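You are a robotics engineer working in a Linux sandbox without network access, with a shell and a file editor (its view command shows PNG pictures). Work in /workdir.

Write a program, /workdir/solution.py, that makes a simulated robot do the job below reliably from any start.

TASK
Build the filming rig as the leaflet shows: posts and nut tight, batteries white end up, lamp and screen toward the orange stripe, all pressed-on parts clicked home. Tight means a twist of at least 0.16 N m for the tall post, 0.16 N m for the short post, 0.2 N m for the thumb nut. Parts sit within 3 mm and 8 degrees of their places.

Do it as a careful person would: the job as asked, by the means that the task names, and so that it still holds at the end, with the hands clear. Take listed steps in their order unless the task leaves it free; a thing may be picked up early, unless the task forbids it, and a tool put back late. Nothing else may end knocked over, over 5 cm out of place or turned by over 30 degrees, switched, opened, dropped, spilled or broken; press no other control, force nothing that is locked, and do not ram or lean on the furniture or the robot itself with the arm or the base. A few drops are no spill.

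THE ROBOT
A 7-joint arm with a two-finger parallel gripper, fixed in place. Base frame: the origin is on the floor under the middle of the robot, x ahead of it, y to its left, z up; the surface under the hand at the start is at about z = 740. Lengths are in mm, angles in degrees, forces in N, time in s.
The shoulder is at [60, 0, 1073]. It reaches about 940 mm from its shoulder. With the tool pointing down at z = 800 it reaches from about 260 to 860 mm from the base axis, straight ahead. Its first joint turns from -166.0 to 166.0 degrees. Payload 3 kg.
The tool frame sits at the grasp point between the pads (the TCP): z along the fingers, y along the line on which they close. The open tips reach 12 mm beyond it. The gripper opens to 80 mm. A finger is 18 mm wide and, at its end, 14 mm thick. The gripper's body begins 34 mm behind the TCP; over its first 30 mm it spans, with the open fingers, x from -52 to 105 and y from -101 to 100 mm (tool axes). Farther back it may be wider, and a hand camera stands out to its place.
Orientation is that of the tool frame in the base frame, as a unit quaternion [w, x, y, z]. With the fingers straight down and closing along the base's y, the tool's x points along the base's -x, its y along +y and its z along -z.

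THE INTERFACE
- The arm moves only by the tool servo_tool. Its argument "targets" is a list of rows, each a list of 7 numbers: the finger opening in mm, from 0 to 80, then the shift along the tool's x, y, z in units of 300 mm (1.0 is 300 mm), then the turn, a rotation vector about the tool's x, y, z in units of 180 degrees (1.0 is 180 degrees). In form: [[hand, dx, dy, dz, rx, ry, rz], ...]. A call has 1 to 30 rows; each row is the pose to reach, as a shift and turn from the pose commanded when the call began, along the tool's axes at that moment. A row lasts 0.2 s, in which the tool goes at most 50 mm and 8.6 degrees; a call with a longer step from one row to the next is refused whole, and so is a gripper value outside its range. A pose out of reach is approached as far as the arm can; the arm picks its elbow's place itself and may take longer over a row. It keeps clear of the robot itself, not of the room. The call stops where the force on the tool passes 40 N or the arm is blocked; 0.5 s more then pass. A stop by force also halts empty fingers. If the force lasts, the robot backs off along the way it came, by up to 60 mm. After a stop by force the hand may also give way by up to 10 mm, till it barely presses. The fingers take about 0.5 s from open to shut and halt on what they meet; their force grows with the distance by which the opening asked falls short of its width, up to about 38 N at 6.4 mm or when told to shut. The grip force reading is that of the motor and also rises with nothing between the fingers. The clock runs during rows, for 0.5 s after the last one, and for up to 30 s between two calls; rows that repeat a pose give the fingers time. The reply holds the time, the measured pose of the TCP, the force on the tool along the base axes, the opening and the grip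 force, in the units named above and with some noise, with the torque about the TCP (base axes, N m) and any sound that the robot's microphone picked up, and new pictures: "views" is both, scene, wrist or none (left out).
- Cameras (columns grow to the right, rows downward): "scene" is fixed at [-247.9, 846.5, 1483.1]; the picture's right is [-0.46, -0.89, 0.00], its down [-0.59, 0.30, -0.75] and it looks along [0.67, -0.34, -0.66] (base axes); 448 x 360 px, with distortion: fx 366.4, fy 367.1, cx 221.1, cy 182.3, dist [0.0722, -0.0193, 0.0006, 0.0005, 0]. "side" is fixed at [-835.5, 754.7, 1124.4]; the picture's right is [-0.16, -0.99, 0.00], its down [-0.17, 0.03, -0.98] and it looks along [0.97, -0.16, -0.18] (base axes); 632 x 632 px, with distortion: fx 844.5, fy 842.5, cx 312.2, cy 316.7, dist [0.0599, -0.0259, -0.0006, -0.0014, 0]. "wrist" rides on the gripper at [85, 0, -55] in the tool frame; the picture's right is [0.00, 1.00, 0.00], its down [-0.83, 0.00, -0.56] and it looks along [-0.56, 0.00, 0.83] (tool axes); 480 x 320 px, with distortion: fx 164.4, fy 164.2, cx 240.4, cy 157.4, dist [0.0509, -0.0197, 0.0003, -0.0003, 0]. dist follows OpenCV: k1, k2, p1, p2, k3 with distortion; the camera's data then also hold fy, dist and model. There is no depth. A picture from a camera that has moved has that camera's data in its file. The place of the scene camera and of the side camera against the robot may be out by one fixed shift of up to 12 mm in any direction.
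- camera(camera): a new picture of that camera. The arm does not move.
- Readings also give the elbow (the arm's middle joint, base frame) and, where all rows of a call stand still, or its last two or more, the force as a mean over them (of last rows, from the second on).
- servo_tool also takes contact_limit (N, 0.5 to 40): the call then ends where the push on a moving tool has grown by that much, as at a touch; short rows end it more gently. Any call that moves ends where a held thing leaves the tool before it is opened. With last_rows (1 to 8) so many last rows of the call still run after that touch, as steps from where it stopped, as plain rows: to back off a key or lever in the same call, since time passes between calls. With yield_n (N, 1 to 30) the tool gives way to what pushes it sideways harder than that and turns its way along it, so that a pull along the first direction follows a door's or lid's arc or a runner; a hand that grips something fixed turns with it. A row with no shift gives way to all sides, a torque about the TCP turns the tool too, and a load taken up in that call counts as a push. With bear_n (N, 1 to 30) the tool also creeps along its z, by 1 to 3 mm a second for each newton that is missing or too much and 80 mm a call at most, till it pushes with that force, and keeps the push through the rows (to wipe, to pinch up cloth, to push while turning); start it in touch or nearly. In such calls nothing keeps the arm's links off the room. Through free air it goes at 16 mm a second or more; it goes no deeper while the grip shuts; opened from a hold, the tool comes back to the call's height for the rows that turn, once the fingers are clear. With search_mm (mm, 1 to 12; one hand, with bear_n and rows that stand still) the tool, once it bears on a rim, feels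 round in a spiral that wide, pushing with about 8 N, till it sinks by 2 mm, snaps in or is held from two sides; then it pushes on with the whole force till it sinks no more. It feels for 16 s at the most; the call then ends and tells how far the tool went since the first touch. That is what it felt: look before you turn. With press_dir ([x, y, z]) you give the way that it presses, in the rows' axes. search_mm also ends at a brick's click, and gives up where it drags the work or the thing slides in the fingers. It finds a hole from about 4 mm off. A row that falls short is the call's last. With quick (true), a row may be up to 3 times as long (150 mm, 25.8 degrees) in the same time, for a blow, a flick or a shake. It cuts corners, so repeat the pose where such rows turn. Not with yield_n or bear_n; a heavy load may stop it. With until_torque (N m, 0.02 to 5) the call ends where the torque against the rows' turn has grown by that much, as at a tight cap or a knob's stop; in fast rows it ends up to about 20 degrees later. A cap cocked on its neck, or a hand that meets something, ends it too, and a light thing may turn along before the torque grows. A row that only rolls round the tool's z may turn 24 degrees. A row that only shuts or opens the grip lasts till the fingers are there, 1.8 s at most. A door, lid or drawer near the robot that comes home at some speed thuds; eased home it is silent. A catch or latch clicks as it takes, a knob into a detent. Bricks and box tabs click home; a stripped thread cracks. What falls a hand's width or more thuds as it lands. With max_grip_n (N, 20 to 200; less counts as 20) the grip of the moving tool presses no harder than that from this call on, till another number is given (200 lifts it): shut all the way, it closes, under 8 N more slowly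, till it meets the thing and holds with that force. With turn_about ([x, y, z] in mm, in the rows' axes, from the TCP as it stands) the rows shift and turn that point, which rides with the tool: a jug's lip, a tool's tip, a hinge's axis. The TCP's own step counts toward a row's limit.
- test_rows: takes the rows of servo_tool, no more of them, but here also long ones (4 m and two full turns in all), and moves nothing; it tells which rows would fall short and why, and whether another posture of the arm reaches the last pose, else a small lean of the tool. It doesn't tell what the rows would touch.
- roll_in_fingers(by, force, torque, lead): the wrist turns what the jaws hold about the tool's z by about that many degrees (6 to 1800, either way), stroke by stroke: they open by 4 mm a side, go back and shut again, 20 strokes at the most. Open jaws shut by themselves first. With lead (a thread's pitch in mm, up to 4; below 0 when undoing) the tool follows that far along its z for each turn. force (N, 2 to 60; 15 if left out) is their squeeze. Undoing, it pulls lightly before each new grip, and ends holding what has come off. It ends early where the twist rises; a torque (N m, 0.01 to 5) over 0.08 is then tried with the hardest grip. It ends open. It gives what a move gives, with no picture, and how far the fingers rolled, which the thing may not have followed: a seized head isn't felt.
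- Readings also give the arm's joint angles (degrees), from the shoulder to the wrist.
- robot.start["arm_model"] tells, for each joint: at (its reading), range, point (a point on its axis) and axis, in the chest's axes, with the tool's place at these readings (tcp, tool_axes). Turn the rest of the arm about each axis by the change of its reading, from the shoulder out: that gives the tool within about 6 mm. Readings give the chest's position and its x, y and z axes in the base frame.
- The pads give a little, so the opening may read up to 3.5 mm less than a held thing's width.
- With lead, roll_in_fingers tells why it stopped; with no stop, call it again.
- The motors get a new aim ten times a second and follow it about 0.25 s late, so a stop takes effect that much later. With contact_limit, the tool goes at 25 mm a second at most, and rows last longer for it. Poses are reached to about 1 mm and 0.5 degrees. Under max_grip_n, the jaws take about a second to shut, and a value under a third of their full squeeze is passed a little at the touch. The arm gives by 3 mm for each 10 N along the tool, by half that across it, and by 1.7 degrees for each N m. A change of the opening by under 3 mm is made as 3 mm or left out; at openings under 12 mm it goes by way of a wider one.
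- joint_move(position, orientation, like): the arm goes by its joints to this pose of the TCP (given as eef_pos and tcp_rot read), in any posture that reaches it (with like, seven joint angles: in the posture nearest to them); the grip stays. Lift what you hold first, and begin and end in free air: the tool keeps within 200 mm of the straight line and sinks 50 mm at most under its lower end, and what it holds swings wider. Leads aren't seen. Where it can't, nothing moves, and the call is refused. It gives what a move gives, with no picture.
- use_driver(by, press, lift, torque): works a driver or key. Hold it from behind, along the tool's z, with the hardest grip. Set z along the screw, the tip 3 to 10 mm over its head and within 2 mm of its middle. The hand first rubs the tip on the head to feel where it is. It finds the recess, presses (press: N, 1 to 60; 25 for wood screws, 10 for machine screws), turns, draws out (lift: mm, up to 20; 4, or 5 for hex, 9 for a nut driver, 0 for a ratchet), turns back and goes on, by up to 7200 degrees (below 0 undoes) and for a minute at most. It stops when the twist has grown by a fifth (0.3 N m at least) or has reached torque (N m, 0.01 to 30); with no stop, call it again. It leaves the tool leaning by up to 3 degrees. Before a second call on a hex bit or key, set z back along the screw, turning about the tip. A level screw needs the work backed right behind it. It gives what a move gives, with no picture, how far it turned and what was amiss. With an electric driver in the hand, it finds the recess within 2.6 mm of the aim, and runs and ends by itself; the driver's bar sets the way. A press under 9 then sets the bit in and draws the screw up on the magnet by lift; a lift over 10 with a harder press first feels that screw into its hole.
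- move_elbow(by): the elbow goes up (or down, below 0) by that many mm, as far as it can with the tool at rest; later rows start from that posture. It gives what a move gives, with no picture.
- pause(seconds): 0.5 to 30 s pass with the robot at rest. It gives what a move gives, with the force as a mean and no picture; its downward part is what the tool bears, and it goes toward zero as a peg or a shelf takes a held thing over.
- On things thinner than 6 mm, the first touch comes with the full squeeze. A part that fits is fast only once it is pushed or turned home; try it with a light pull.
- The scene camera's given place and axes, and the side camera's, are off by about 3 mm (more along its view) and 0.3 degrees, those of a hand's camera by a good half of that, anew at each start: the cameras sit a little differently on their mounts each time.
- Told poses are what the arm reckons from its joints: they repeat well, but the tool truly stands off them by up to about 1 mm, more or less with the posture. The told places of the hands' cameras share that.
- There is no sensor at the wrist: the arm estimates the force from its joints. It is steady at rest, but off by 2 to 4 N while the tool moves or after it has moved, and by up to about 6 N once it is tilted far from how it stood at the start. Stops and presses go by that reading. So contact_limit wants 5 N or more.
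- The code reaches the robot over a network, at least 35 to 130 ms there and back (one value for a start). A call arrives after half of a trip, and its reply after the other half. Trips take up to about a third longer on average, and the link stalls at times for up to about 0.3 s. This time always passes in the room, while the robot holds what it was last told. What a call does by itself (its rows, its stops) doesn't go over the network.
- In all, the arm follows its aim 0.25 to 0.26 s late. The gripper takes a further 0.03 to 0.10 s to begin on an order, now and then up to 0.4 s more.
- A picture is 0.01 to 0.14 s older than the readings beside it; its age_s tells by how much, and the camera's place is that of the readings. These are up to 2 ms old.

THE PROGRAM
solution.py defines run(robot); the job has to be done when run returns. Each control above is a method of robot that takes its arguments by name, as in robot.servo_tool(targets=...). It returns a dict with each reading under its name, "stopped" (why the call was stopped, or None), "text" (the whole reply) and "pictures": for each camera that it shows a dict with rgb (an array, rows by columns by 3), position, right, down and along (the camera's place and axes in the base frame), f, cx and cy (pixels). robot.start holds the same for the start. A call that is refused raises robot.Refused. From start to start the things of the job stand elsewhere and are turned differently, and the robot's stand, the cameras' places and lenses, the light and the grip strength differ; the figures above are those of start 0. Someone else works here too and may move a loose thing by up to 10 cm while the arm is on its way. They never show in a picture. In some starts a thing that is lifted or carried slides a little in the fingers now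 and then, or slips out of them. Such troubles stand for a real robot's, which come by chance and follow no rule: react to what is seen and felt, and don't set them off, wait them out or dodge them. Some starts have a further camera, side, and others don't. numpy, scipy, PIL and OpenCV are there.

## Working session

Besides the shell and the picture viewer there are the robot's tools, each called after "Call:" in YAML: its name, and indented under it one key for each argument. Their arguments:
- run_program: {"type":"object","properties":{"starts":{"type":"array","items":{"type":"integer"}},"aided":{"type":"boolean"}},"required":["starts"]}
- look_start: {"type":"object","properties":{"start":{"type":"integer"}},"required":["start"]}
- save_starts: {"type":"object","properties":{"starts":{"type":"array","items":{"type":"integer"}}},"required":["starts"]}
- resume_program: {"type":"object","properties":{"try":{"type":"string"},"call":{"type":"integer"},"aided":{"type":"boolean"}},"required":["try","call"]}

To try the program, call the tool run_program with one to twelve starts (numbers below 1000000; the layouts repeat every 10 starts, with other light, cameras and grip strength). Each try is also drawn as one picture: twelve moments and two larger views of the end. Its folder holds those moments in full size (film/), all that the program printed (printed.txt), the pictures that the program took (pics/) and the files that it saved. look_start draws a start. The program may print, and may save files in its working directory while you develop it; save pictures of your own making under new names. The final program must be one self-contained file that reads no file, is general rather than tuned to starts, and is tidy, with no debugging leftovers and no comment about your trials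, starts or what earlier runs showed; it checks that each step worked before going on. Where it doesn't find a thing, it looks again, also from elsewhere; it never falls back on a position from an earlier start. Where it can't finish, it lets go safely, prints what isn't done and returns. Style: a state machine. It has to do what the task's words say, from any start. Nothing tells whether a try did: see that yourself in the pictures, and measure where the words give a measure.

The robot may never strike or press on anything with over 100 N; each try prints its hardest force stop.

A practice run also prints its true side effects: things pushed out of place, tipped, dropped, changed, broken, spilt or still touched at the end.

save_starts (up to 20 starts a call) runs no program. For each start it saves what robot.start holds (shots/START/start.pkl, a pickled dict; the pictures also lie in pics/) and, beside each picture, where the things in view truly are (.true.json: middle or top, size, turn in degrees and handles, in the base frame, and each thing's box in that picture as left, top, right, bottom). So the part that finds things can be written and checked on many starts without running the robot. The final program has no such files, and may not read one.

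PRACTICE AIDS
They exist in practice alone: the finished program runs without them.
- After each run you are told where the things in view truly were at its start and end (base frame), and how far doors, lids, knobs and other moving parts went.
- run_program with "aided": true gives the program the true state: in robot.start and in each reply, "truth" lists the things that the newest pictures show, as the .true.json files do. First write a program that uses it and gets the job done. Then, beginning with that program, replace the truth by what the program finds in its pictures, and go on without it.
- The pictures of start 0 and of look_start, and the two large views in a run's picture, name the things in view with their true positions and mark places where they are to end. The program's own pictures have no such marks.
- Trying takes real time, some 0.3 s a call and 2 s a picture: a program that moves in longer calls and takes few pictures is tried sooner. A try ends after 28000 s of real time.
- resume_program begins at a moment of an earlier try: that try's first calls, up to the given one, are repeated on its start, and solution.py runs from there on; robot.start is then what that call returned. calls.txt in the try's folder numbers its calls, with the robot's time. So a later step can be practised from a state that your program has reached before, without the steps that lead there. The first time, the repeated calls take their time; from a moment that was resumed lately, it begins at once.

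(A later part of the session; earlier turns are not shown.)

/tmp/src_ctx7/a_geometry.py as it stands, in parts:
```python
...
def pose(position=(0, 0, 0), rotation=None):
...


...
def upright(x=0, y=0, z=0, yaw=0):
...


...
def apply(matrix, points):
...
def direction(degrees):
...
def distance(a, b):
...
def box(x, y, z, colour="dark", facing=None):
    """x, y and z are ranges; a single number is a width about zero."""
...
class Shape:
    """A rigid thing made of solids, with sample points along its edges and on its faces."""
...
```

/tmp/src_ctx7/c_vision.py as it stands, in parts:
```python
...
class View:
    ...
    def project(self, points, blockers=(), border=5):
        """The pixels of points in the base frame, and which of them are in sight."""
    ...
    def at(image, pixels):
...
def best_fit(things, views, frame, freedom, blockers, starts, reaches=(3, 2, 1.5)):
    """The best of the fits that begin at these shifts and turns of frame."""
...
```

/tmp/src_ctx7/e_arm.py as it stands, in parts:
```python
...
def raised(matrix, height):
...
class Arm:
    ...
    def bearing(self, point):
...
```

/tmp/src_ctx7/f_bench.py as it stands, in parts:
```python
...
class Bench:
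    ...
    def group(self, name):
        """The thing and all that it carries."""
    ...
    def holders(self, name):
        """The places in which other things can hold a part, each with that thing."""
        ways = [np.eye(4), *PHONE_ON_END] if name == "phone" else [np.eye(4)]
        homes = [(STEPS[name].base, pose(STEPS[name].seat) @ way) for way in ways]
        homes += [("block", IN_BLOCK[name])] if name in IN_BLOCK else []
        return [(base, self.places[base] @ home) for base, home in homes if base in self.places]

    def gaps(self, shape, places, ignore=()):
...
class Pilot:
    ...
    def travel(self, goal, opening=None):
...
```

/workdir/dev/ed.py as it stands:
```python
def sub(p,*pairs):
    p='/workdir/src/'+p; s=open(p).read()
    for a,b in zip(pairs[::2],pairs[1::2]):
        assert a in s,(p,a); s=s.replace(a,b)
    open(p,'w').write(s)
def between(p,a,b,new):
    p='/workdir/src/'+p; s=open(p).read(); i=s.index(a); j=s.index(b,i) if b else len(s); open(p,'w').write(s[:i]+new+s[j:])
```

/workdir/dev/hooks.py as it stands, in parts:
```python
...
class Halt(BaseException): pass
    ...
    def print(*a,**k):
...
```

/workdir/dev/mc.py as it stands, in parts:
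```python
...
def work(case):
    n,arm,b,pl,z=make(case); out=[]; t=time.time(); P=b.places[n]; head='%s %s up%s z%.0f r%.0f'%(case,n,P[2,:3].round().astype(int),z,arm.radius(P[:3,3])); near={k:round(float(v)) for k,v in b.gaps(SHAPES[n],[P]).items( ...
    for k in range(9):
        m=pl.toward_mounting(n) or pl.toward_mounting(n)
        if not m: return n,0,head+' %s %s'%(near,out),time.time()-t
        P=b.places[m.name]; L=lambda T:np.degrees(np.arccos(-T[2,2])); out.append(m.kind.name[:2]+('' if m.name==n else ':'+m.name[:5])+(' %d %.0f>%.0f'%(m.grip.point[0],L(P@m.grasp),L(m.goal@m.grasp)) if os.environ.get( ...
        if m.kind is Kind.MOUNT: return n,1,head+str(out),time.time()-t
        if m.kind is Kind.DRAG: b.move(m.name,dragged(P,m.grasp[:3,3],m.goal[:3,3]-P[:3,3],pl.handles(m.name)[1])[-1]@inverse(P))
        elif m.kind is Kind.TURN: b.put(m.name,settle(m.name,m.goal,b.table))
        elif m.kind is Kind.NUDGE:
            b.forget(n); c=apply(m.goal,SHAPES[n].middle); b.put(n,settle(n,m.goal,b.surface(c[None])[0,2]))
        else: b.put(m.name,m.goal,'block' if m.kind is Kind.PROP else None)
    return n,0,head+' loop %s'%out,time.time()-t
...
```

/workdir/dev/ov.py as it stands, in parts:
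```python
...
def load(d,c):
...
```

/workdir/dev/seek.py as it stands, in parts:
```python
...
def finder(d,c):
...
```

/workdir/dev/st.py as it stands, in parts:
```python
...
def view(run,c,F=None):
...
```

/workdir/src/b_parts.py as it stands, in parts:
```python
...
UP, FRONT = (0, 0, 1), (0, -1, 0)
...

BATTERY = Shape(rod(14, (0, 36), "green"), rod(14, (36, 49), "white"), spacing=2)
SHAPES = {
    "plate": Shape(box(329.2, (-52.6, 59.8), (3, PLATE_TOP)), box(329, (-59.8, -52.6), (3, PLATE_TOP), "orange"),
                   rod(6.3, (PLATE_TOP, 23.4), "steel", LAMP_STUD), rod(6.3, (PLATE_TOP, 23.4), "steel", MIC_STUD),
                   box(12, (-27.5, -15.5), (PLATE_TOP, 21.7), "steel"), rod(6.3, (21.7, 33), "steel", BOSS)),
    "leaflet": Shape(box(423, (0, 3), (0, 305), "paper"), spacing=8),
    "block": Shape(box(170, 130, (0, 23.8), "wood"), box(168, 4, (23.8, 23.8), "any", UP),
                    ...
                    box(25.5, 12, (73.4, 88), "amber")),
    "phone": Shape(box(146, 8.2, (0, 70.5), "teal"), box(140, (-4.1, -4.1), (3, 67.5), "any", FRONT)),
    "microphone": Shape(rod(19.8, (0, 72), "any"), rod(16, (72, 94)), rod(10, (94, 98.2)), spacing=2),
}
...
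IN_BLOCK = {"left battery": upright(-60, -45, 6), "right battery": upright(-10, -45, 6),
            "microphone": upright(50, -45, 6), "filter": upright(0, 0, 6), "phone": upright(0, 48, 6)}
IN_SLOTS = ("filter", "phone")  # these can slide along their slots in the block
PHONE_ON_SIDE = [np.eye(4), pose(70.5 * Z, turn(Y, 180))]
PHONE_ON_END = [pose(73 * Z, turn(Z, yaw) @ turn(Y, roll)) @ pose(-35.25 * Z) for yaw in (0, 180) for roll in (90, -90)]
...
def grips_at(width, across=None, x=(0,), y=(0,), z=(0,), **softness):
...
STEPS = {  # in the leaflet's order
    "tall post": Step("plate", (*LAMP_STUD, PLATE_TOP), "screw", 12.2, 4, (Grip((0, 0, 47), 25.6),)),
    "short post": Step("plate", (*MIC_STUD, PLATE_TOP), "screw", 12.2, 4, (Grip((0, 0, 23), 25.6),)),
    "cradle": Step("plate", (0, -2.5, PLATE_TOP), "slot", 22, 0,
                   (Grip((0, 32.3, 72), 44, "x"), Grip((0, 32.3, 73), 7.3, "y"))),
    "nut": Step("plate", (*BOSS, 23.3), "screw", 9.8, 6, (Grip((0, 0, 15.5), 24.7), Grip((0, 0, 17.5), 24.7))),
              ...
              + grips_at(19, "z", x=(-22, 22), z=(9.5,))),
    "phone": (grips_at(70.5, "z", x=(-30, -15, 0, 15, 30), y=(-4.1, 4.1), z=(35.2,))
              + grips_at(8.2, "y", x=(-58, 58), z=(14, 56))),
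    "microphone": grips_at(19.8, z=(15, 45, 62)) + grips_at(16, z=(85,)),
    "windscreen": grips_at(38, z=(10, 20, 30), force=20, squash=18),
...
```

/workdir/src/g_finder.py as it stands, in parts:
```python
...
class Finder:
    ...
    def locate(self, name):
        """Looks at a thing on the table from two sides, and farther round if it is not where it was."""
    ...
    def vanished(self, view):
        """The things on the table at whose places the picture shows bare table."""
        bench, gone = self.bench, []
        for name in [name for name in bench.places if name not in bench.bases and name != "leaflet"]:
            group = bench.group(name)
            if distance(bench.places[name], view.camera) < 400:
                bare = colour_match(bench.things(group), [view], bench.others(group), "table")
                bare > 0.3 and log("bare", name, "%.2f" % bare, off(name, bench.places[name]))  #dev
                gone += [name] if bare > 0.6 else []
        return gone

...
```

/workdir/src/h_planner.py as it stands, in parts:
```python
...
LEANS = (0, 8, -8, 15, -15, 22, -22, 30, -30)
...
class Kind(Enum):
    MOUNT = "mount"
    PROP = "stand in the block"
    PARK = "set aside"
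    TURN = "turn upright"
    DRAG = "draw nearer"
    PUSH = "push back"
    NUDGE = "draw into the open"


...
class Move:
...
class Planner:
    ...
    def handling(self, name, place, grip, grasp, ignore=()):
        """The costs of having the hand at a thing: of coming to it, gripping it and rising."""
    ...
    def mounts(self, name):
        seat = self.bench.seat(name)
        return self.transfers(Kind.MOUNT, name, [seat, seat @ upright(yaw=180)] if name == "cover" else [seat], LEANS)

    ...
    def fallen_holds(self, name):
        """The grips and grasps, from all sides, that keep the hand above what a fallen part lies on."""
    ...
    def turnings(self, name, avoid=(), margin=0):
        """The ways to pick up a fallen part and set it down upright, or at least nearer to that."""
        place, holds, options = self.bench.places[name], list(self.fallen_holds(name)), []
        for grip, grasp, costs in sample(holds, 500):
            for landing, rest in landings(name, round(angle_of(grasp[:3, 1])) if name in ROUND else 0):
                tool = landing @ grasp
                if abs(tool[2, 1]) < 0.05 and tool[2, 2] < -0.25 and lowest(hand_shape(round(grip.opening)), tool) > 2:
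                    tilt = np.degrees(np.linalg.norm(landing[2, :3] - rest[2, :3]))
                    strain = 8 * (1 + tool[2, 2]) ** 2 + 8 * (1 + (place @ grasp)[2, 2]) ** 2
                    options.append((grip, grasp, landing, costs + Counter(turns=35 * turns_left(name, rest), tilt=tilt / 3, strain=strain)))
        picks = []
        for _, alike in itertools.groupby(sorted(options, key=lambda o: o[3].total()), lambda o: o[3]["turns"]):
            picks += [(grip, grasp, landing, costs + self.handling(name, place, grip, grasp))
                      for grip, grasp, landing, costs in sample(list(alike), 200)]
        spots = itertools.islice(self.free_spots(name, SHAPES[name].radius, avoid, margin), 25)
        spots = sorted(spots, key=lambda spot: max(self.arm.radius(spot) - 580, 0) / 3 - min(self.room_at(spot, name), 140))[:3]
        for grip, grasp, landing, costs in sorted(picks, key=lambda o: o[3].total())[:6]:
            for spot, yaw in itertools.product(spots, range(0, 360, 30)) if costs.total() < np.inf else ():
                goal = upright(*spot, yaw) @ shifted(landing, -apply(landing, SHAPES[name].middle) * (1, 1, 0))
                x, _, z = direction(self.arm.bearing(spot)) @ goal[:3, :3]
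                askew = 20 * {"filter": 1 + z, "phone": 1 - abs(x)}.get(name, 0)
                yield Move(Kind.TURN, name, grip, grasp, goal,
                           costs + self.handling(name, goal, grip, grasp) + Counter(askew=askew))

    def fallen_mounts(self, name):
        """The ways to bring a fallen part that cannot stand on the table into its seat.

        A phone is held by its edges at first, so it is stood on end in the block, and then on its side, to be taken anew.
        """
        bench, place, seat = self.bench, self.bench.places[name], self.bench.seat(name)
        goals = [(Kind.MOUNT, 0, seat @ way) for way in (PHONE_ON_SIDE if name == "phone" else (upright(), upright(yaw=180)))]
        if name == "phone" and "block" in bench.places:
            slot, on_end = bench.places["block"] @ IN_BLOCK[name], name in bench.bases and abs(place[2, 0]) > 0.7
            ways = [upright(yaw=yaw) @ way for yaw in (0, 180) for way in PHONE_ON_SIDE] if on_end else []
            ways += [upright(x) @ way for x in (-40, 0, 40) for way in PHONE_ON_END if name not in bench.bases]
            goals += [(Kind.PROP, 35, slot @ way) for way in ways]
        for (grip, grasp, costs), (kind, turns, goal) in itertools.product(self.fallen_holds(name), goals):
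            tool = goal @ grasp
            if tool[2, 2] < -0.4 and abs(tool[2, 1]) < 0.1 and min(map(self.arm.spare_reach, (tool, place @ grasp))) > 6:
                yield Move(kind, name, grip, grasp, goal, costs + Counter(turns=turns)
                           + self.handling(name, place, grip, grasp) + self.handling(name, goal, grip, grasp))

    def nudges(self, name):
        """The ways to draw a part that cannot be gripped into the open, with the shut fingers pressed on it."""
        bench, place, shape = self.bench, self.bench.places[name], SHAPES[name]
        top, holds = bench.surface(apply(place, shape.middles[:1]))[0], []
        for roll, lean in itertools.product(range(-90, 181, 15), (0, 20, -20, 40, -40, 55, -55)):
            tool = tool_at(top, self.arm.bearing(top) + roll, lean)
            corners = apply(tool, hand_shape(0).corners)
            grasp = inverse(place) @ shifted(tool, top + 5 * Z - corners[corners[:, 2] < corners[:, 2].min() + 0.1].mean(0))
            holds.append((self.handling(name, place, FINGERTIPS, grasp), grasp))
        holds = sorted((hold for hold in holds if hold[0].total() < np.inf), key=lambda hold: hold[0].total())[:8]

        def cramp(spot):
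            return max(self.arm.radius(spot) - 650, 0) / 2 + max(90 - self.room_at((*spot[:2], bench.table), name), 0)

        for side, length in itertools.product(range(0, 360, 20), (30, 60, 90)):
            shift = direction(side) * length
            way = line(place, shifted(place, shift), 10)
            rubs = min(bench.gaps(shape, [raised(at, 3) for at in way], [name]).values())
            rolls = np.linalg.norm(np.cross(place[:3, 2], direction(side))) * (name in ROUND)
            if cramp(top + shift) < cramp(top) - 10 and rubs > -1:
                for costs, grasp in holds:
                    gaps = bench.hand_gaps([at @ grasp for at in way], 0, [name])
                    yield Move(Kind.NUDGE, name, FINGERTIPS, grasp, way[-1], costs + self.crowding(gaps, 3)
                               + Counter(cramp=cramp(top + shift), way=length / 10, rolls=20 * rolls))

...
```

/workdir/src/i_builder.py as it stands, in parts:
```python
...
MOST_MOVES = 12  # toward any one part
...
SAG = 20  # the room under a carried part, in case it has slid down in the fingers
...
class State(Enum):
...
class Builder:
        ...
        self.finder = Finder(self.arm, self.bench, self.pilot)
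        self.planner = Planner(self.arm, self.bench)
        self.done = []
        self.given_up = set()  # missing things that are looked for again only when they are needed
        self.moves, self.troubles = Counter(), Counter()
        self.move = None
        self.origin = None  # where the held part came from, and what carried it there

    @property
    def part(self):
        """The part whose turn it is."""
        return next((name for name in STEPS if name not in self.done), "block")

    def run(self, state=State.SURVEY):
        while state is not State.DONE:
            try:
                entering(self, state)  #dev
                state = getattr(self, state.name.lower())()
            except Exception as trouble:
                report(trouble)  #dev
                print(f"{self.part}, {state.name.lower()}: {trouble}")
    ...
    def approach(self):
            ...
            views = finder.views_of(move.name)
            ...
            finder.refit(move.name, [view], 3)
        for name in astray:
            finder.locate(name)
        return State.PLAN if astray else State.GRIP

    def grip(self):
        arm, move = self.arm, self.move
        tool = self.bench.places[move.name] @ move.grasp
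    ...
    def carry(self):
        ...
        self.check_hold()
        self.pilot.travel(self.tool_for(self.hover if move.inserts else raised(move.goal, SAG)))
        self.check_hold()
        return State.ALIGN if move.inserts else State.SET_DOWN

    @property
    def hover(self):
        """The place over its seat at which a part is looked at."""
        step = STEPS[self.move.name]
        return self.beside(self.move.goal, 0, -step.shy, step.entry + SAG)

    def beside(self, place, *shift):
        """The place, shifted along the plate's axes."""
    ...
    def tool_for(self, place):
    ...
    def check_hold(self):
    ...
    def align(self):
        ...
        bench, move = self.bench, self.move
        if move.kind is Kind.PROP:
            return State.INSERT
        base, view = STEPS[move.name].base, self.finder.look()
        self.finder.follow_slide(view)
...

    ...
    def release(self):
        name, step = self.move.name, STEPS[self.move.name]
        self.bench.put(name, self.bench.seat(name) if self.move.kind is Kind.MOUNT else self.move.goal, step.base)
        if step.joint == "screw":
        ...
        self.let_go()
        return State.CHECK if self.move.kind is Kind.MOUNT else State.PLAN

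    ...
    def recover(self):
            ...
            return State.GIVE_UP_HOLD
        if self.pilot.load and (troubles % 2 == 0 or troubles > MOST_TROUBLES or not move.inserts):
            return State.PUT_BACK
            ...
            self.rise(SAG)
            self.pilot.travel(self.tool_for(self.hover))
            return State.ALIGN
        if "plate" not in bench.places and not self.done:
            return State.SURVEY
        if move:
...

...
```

View /workdir/pics/a.png

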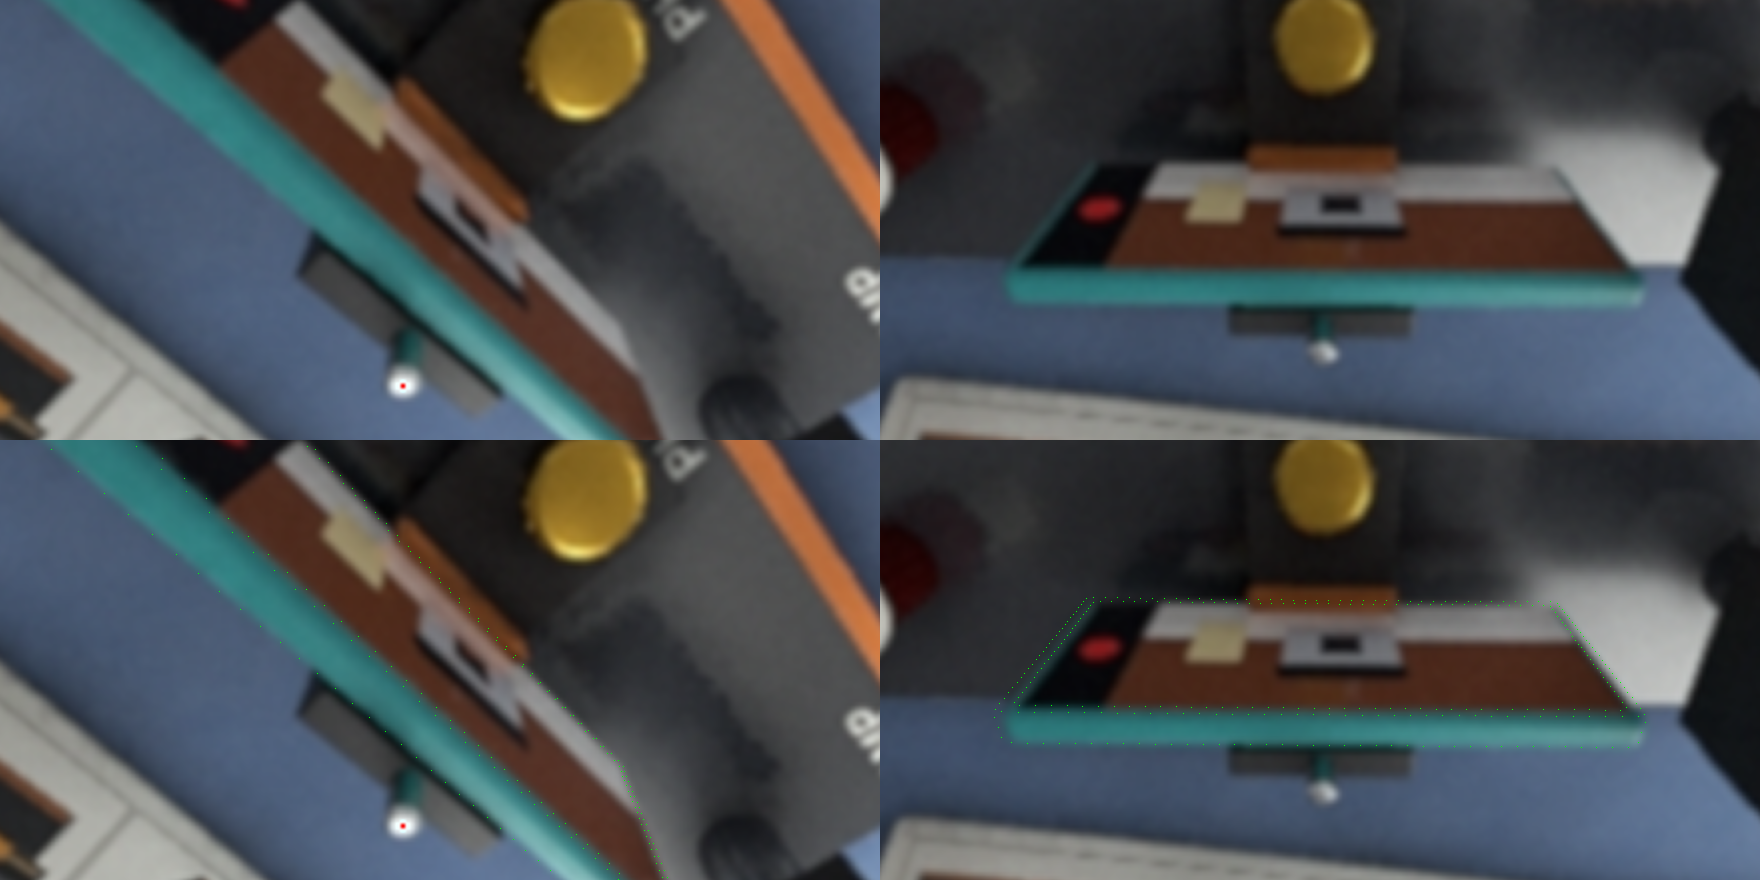

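```bash
cd /workdir; export OMP_NUM_THREADS=1 OPENBLAS_NUM_THREADS=1; touch runs/040_start77/log.txt; sed -i '/^pickle.dump/d' /tmp/ph.py; python3 /tmp/ph.py && echo ok
```

```text
ok
```

View /workdir/pics/a.png

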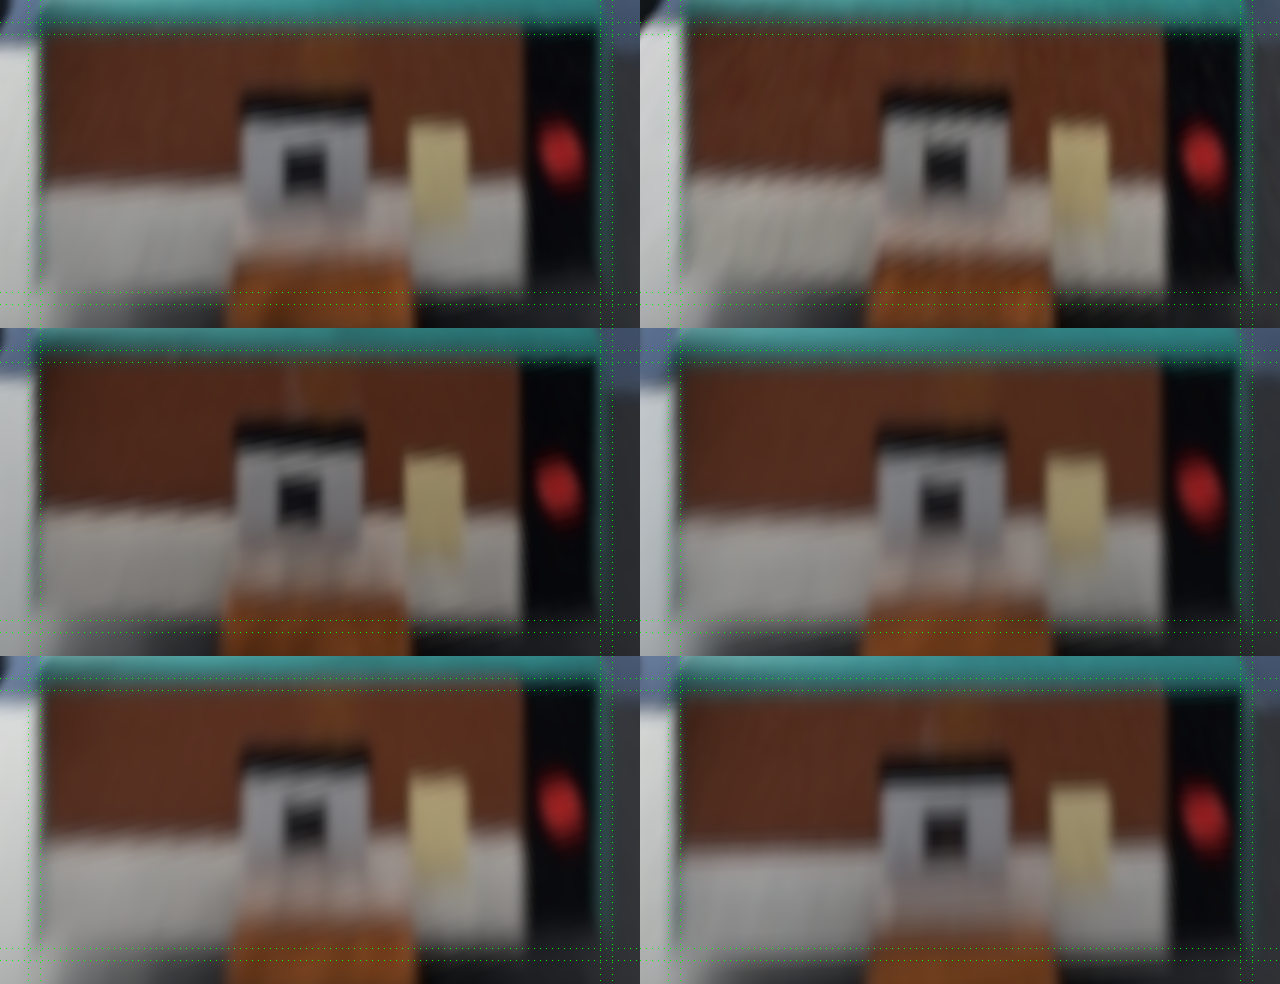

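```bash
cd /workdir; export OMP_NUM_THREADS=1 OPENBLAS_NUM_THREADS=1; cat > /tmp/ph.py <<'E'
exec(open('/workdir/dev/st.py').read())
def log(*a): pass
C=[]
for d in sorted(glob.glob('runs/04[02]*')+glob.glob('runs/039*')):
    for l in open(d+'/log.txt'):
        if 'CHECK phone' in l:
            c=int(l.split()[0][1:]); cs=[int(f[-8:-4]) for f in sorted(glob.glob(d+'/v*.pkl'))]; cs=[k for k in cs if k<=c][-2:]
            L=[load(d,k) for k in cs]; t=[t for t in L[1][1]['truth']+L[0][1]['truth'] if t['name']=='smartphone']
            if t: C.append((d,[x[2] for x in L],L[1][3],t[0]))
S=lambda *s:[box(x,(-4.1,-4.1),z,"any",FRONT) for x,z in s]
M={'old':SHAPES['phone'],
 'new':Shape(box(146,8.2,(0,70.5),'teal'),*S((139,(3,67.5)),((51,69.5),(3,67.5)),((-20,12),(22,52)),((22.3,37),(19,46)))),
 'new2':Shape(box(146,8.2,(0,70.5),'teal'),*S(((-69.5,51),(3,67.5)),((51,69.5),(3,67.5)),((-20,12),(22,52)),((22.3,37),(19,46))))}
for k,sh in M.items():
  for fr in ((1.5,1.5,3,0,0,4),(1.5,1.5,3,2,0,4)):
    E=[]
    for d,V,P,t in C:
        seat=P['phone']; others=[(SHAPES[n],p) for n,p in P.items() if n!='phone']
        f=best_fit([(sh,seat)],V,seat,fr,others,[(x,0,0,0,0,0) for x in (0,-7,7,-14,14)],(5,3,2,1.5))
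        E.append((*(apply(f.motion@seat,sh.middle)-t['centre'])@seat[:3,:3],f.evidence))
    E=np.array(E); print(k,fr,len(E),'mean',E.mean(0).round(2),'sd',E.std(0).round(2),'max',np.abs(E).max(0).round(1))
E
python3 /tmp/ph.py
```

```text
old (1.5, 1.5, 3, 0, 0, 4) 26 mean [-0.73  0.37 -1.15  0.55] sd [1.15 0.61 0.63 0.03] max [3.7 1.6 2.2 0.6]
old (1.5, 1.5, 3, 2, 0, 4) 26 mean [-0.44 -0.08  0.12  0.61] sd [0.6  0.54 0.59 0.03] max [1.6 1.5 1.3 0.7]
new (1.5, 1.5, 3, 0, 0, 4) 26 mean [-0.42  0.05 -0.26  0.52] sd [0.5  0.57 0.55 0.02] max [1.2 1.5 1.3 0.6]
new (1.5, 1.5, 3, 2, 0, 4) 26 mean [-0.49 -0.34  0.8   0.56] sd [0.45 0.58 0.52 0.03] max [1.2 1.8 1.9 0.6]
new2 (1.5, 1.5, 3, 0, 0, 4) 26 mean [-1.05  0.11 -0.43  0.54] sd [0.47 0.56 0.51 0.02] max [2.  1.3 1.2 0.6]
new2 (1.5, 1.5, 3, 2, 0, 4) 26 mean [-1.11 -0.13  0.28  0.58] sd [0.46 0.57 0.54 0.02] max [2.1 1.5 1.7 0.6]
```

```bash
cd /workdir; cat > /tmp/e.py <<'E'
exec(open('/workdir/dev/ed.py').read())
sub('b_parts.py','''    "phone": Shape(box(146, 8.2, (0, 70.5), "teal"), box(140, (-4.1, -4.1), (3, 67.5), "any", FRONT)),
''','''    "phone": Shape(box(146, 8.2, (0, 70.5), "teal"), *(box(x, (-4.1, -4.1), z, "any", FRONT) for x, z in SCREEN)),
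''','''BATTERY = Shape(''','''SCREEN = ((139, (3, 67.5)), ((50.3, 69.5), (3, 67.5)), ((-20.3, 11.7), (22, 52)), ((22, 36.7), (19, 46)))  # its panels
BATTERY = Shape(''')
E
python3 /tmp/e.py; ls runs | wc -l; for d in runs/0[2-4]*; do [ -f $d/log.txt ] || continue; g=$(grep -c GYM $d/log.txt); n=$(grep -c 'gripped' $d/log.txt); s=$(grep -E 'left the (tool|fingers)' $d/log.txt | grep PRINT | cut -d' ' -f3,4 | tr '\n' ' '); sl=$(grep SLID $d/log.txt | cut -d' ' -f3 | tr '\n' ' '); [ -n "$s$sl" ] && echo "${d#runs/} g$g n$n OUT[$s] SLID[$sl]"; done; echo; cat runs/0[2-4]*/log.txt | grep -c gripped
```

```text
92
030_start1 g0 n5 OUT[] SLID[tall ]
030_start7 g0 n10 OUT[] SLID[tall short left cover ]
032_start7 g0 n5 OUT[] SLID[microphone ]
033_start31 g0 n18 OUT[] SLID[tall ]
033_start33 g0 n8 OUT[] SLID[tall ]
034_start40 g0 n1 OUT[tall post, ] SLID[]
034_start42 g0 n7 OUT[lamp, carry: ] SLID[]
034_start43 g0 n16 OUT[] SLID[short filter ]
034_start45 g0 n5 OUT[] SLID[short ]
034_start46 g0 n19 OUT[] SLID[filter cover ]
034_start48 g0 n2 OUT[short post, ] SLID[]
037_start48 g0 n2 OUT[] SLID[short ]
038_start50 g1 n3 OUT[] SLID[tall ]
038_start52 g1 n34 OUT[holder, carry: ] SLID[right filter filter filter ]
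038_start54 g1 n2 OUT[] SLID[cover ]
038_start59 g1 n19 OUT[nut, carry: ] SLID[right filter ]
039_start60 g0 n16 OUT[] SLID[tall ]
039_start61 g0 n18 OUT[] SLID[filter ]
039_start63 g0 n18 OUT[] SLID[filter clamp ]
039_start64 g0 n17 OUT[] SLID[cover ]
039_start69 g0 n18 OUT[] SLID[filter ]
040_start76 g0 n20 OUT[nut, carry: ] SLID[]
042_start81 g0 n19 OUT[] SLID[filter ]
042_start84 g0 n20 OUT[] SLID[phone ]
042_start89 g0 n18 OUT[short post, ] SLID[]

608
```

```bash
cd /workdir; cat > /tmp/e.py <<'E'
exec(open('/workdir/dev/ed.py').read())
between('h_planner.py','    def fallen_mounts(self, name):','    def nudges(','''    def fallen_mounts(self, name):
        """The ways to bring a fallen part that cannot stand on the table straight to its seat."""
        place, seat = self.bench.places[name], self.bench.seat(name)
        goals = [seat, seat @ upright(yaw=180)] if name in REVERSIBLE else [seat]
        for (grip, grasp, costs), goal in itertools.product(self.fallen_holds(name), goals):
            if grasp[2, 2] < -0.4:
                yield Move(Kind.MOUNT, name, grip, grasp, goal,
                           costs + self.handling(name, place, grip, grasp) + self.handling(name, goal, grip, grasp))

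''')
between('b_parts.py','PHONE_ON_SIDE','LOOSE =','REVERSIBLE = ("filter", "cover")  # these fit either way round\n')
between('b_parts.py','    "phone": (grips_at(70.5','    "microphone": grips_at','''    "phone": grips_at(8.2, "y", x=(-58, -37, 37, 58), z=(59,)),\n''')
sub('h_planner.py','    PROP = "stand in the block"\n','','''
    @property
    def inserts(self):
        return self.kind in (Kind.MOUNT, Kind.PROP)
''','','if name == "cover" else [seat], LEANS','if name in REVERSIBLE else [seat], LEANS',
'''                x, _, z = direction(self.arm.bearing(spot)) @ goal[:3, :3]
                askew = 20 * {"filter": 1 + z, "phone": 1 - abs(x)}.get(name, 0)
''','''                askew = 20 * (1 + direction(self.arm.bearing(spot)) @ goal[:3, 2]) * (name == "filter")
''')
sub('f_bench.py','''        ways = [np.eye(4), *PHONE_ON_END] if name == "phone" else [np.eye(4)]
        homes = [(STEPS[name].base, pose(STEPS[name].seat) @ way) for way in ways]
        homes += [("block", IN_BLOCK[name])] if name in IN_BLOCK else []
        return [(base, self.places[base] @ home) for base, home in homes if base in self.places]
''','''        homes = {STEPS[name].base: pose(STEPS[name].seat), "block": IN_BLOCK.get(name)}
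        return [(base, self.places[base] @ home) for base, home in homes.items() if base in self.places and home is not None]
''')
sub('i_builder.py','''        self.pilot.travel(self.tool_for(self.hover if move.inserts else raised(move.goal, SAG)))
        self.check_hold()
        return State.ALIGN if move.inserts else State.SET_DOWN
''','''        self.pilot.travel(self.tool_for(self.hover))
        self.check_hold()
        return State.ALIGN if move.kind is Kind.MOUNT else State.SET_DOWN
''','''        """The place over its seat at which a part is looked at."""
        step = STEPS[self.move.name]
        return self.beside(self.move.goal, 0, -step.shy, step.entry + SAG)
''','''        """The place over its goal at which a carried part is looked at."""
        move, step = self.move, STEPS[self.move.name]
        return self.beside(move.goal, 0, -step.shy, step.entry + SAG) if move.kind is Kind.MOUNT else raised(move.goal, SAG)
''','''        if move.kind is Kind.PROP:
            return State.INSERT
''','','self.bench.seat(name) if self.move.kind is Kind.MOUNT else self.move.goal, step.base','self.bench.seat(name), step.base',
'return State.CHECK if self.move.kind is Kind.MOUNT else State.PLAN','return State.CHECK','not move.inserts','move.kind is not Kind.MOUNT')
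E
python3 /tmp/e.py; grep -n 'inserts\|PROP\|PHONE_' src/*.py; sed -i "s/,'block' if m.kind is Kind.PROP else None//" dev/mc.py; python3 dev/ov.py 042_start84 327
```

```text
(no output)
```

View /workdir/pics/a.png

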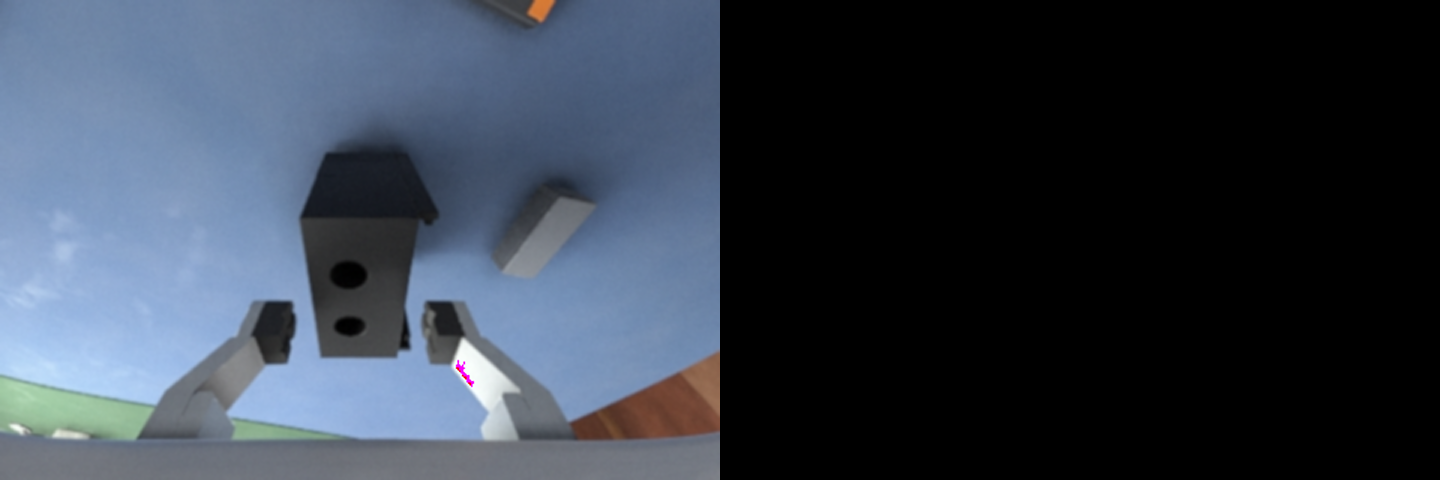

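```bash
cd /workdir; cat > /tmp/e.py <<'E'
exec(open('/workdir/dev/ed.py').read())
sub('g_finder.py','''            group = bench.group(name)
            if distance(bench.places[name], view.camera) < 400:
''','''            group, place = bench.group(name), bench.places[name]
            if distance(place, view.camera) < 400 and view.project(place[None, :3, 3], border=15)[1][0]:
''')
sub('i_builder.py','''        for name in astray:
            finder.locate(name)
        return State.PLAN if astray else State.GRIP
''','''        for name in astray:
            finder.locate(name)
        if astray and self.moves[self.part] > MOST_MOVES / 3:
            self.planner.failed.append(move)
        return State.PLAN if astray else State.GRIP
''')
E
python3 /tmp/e.py; python3 dev/mk.py dev - "right battery" "tall post,short post,cradle,nut,lamp,holder,left battery"
```

```text
(no output)
```

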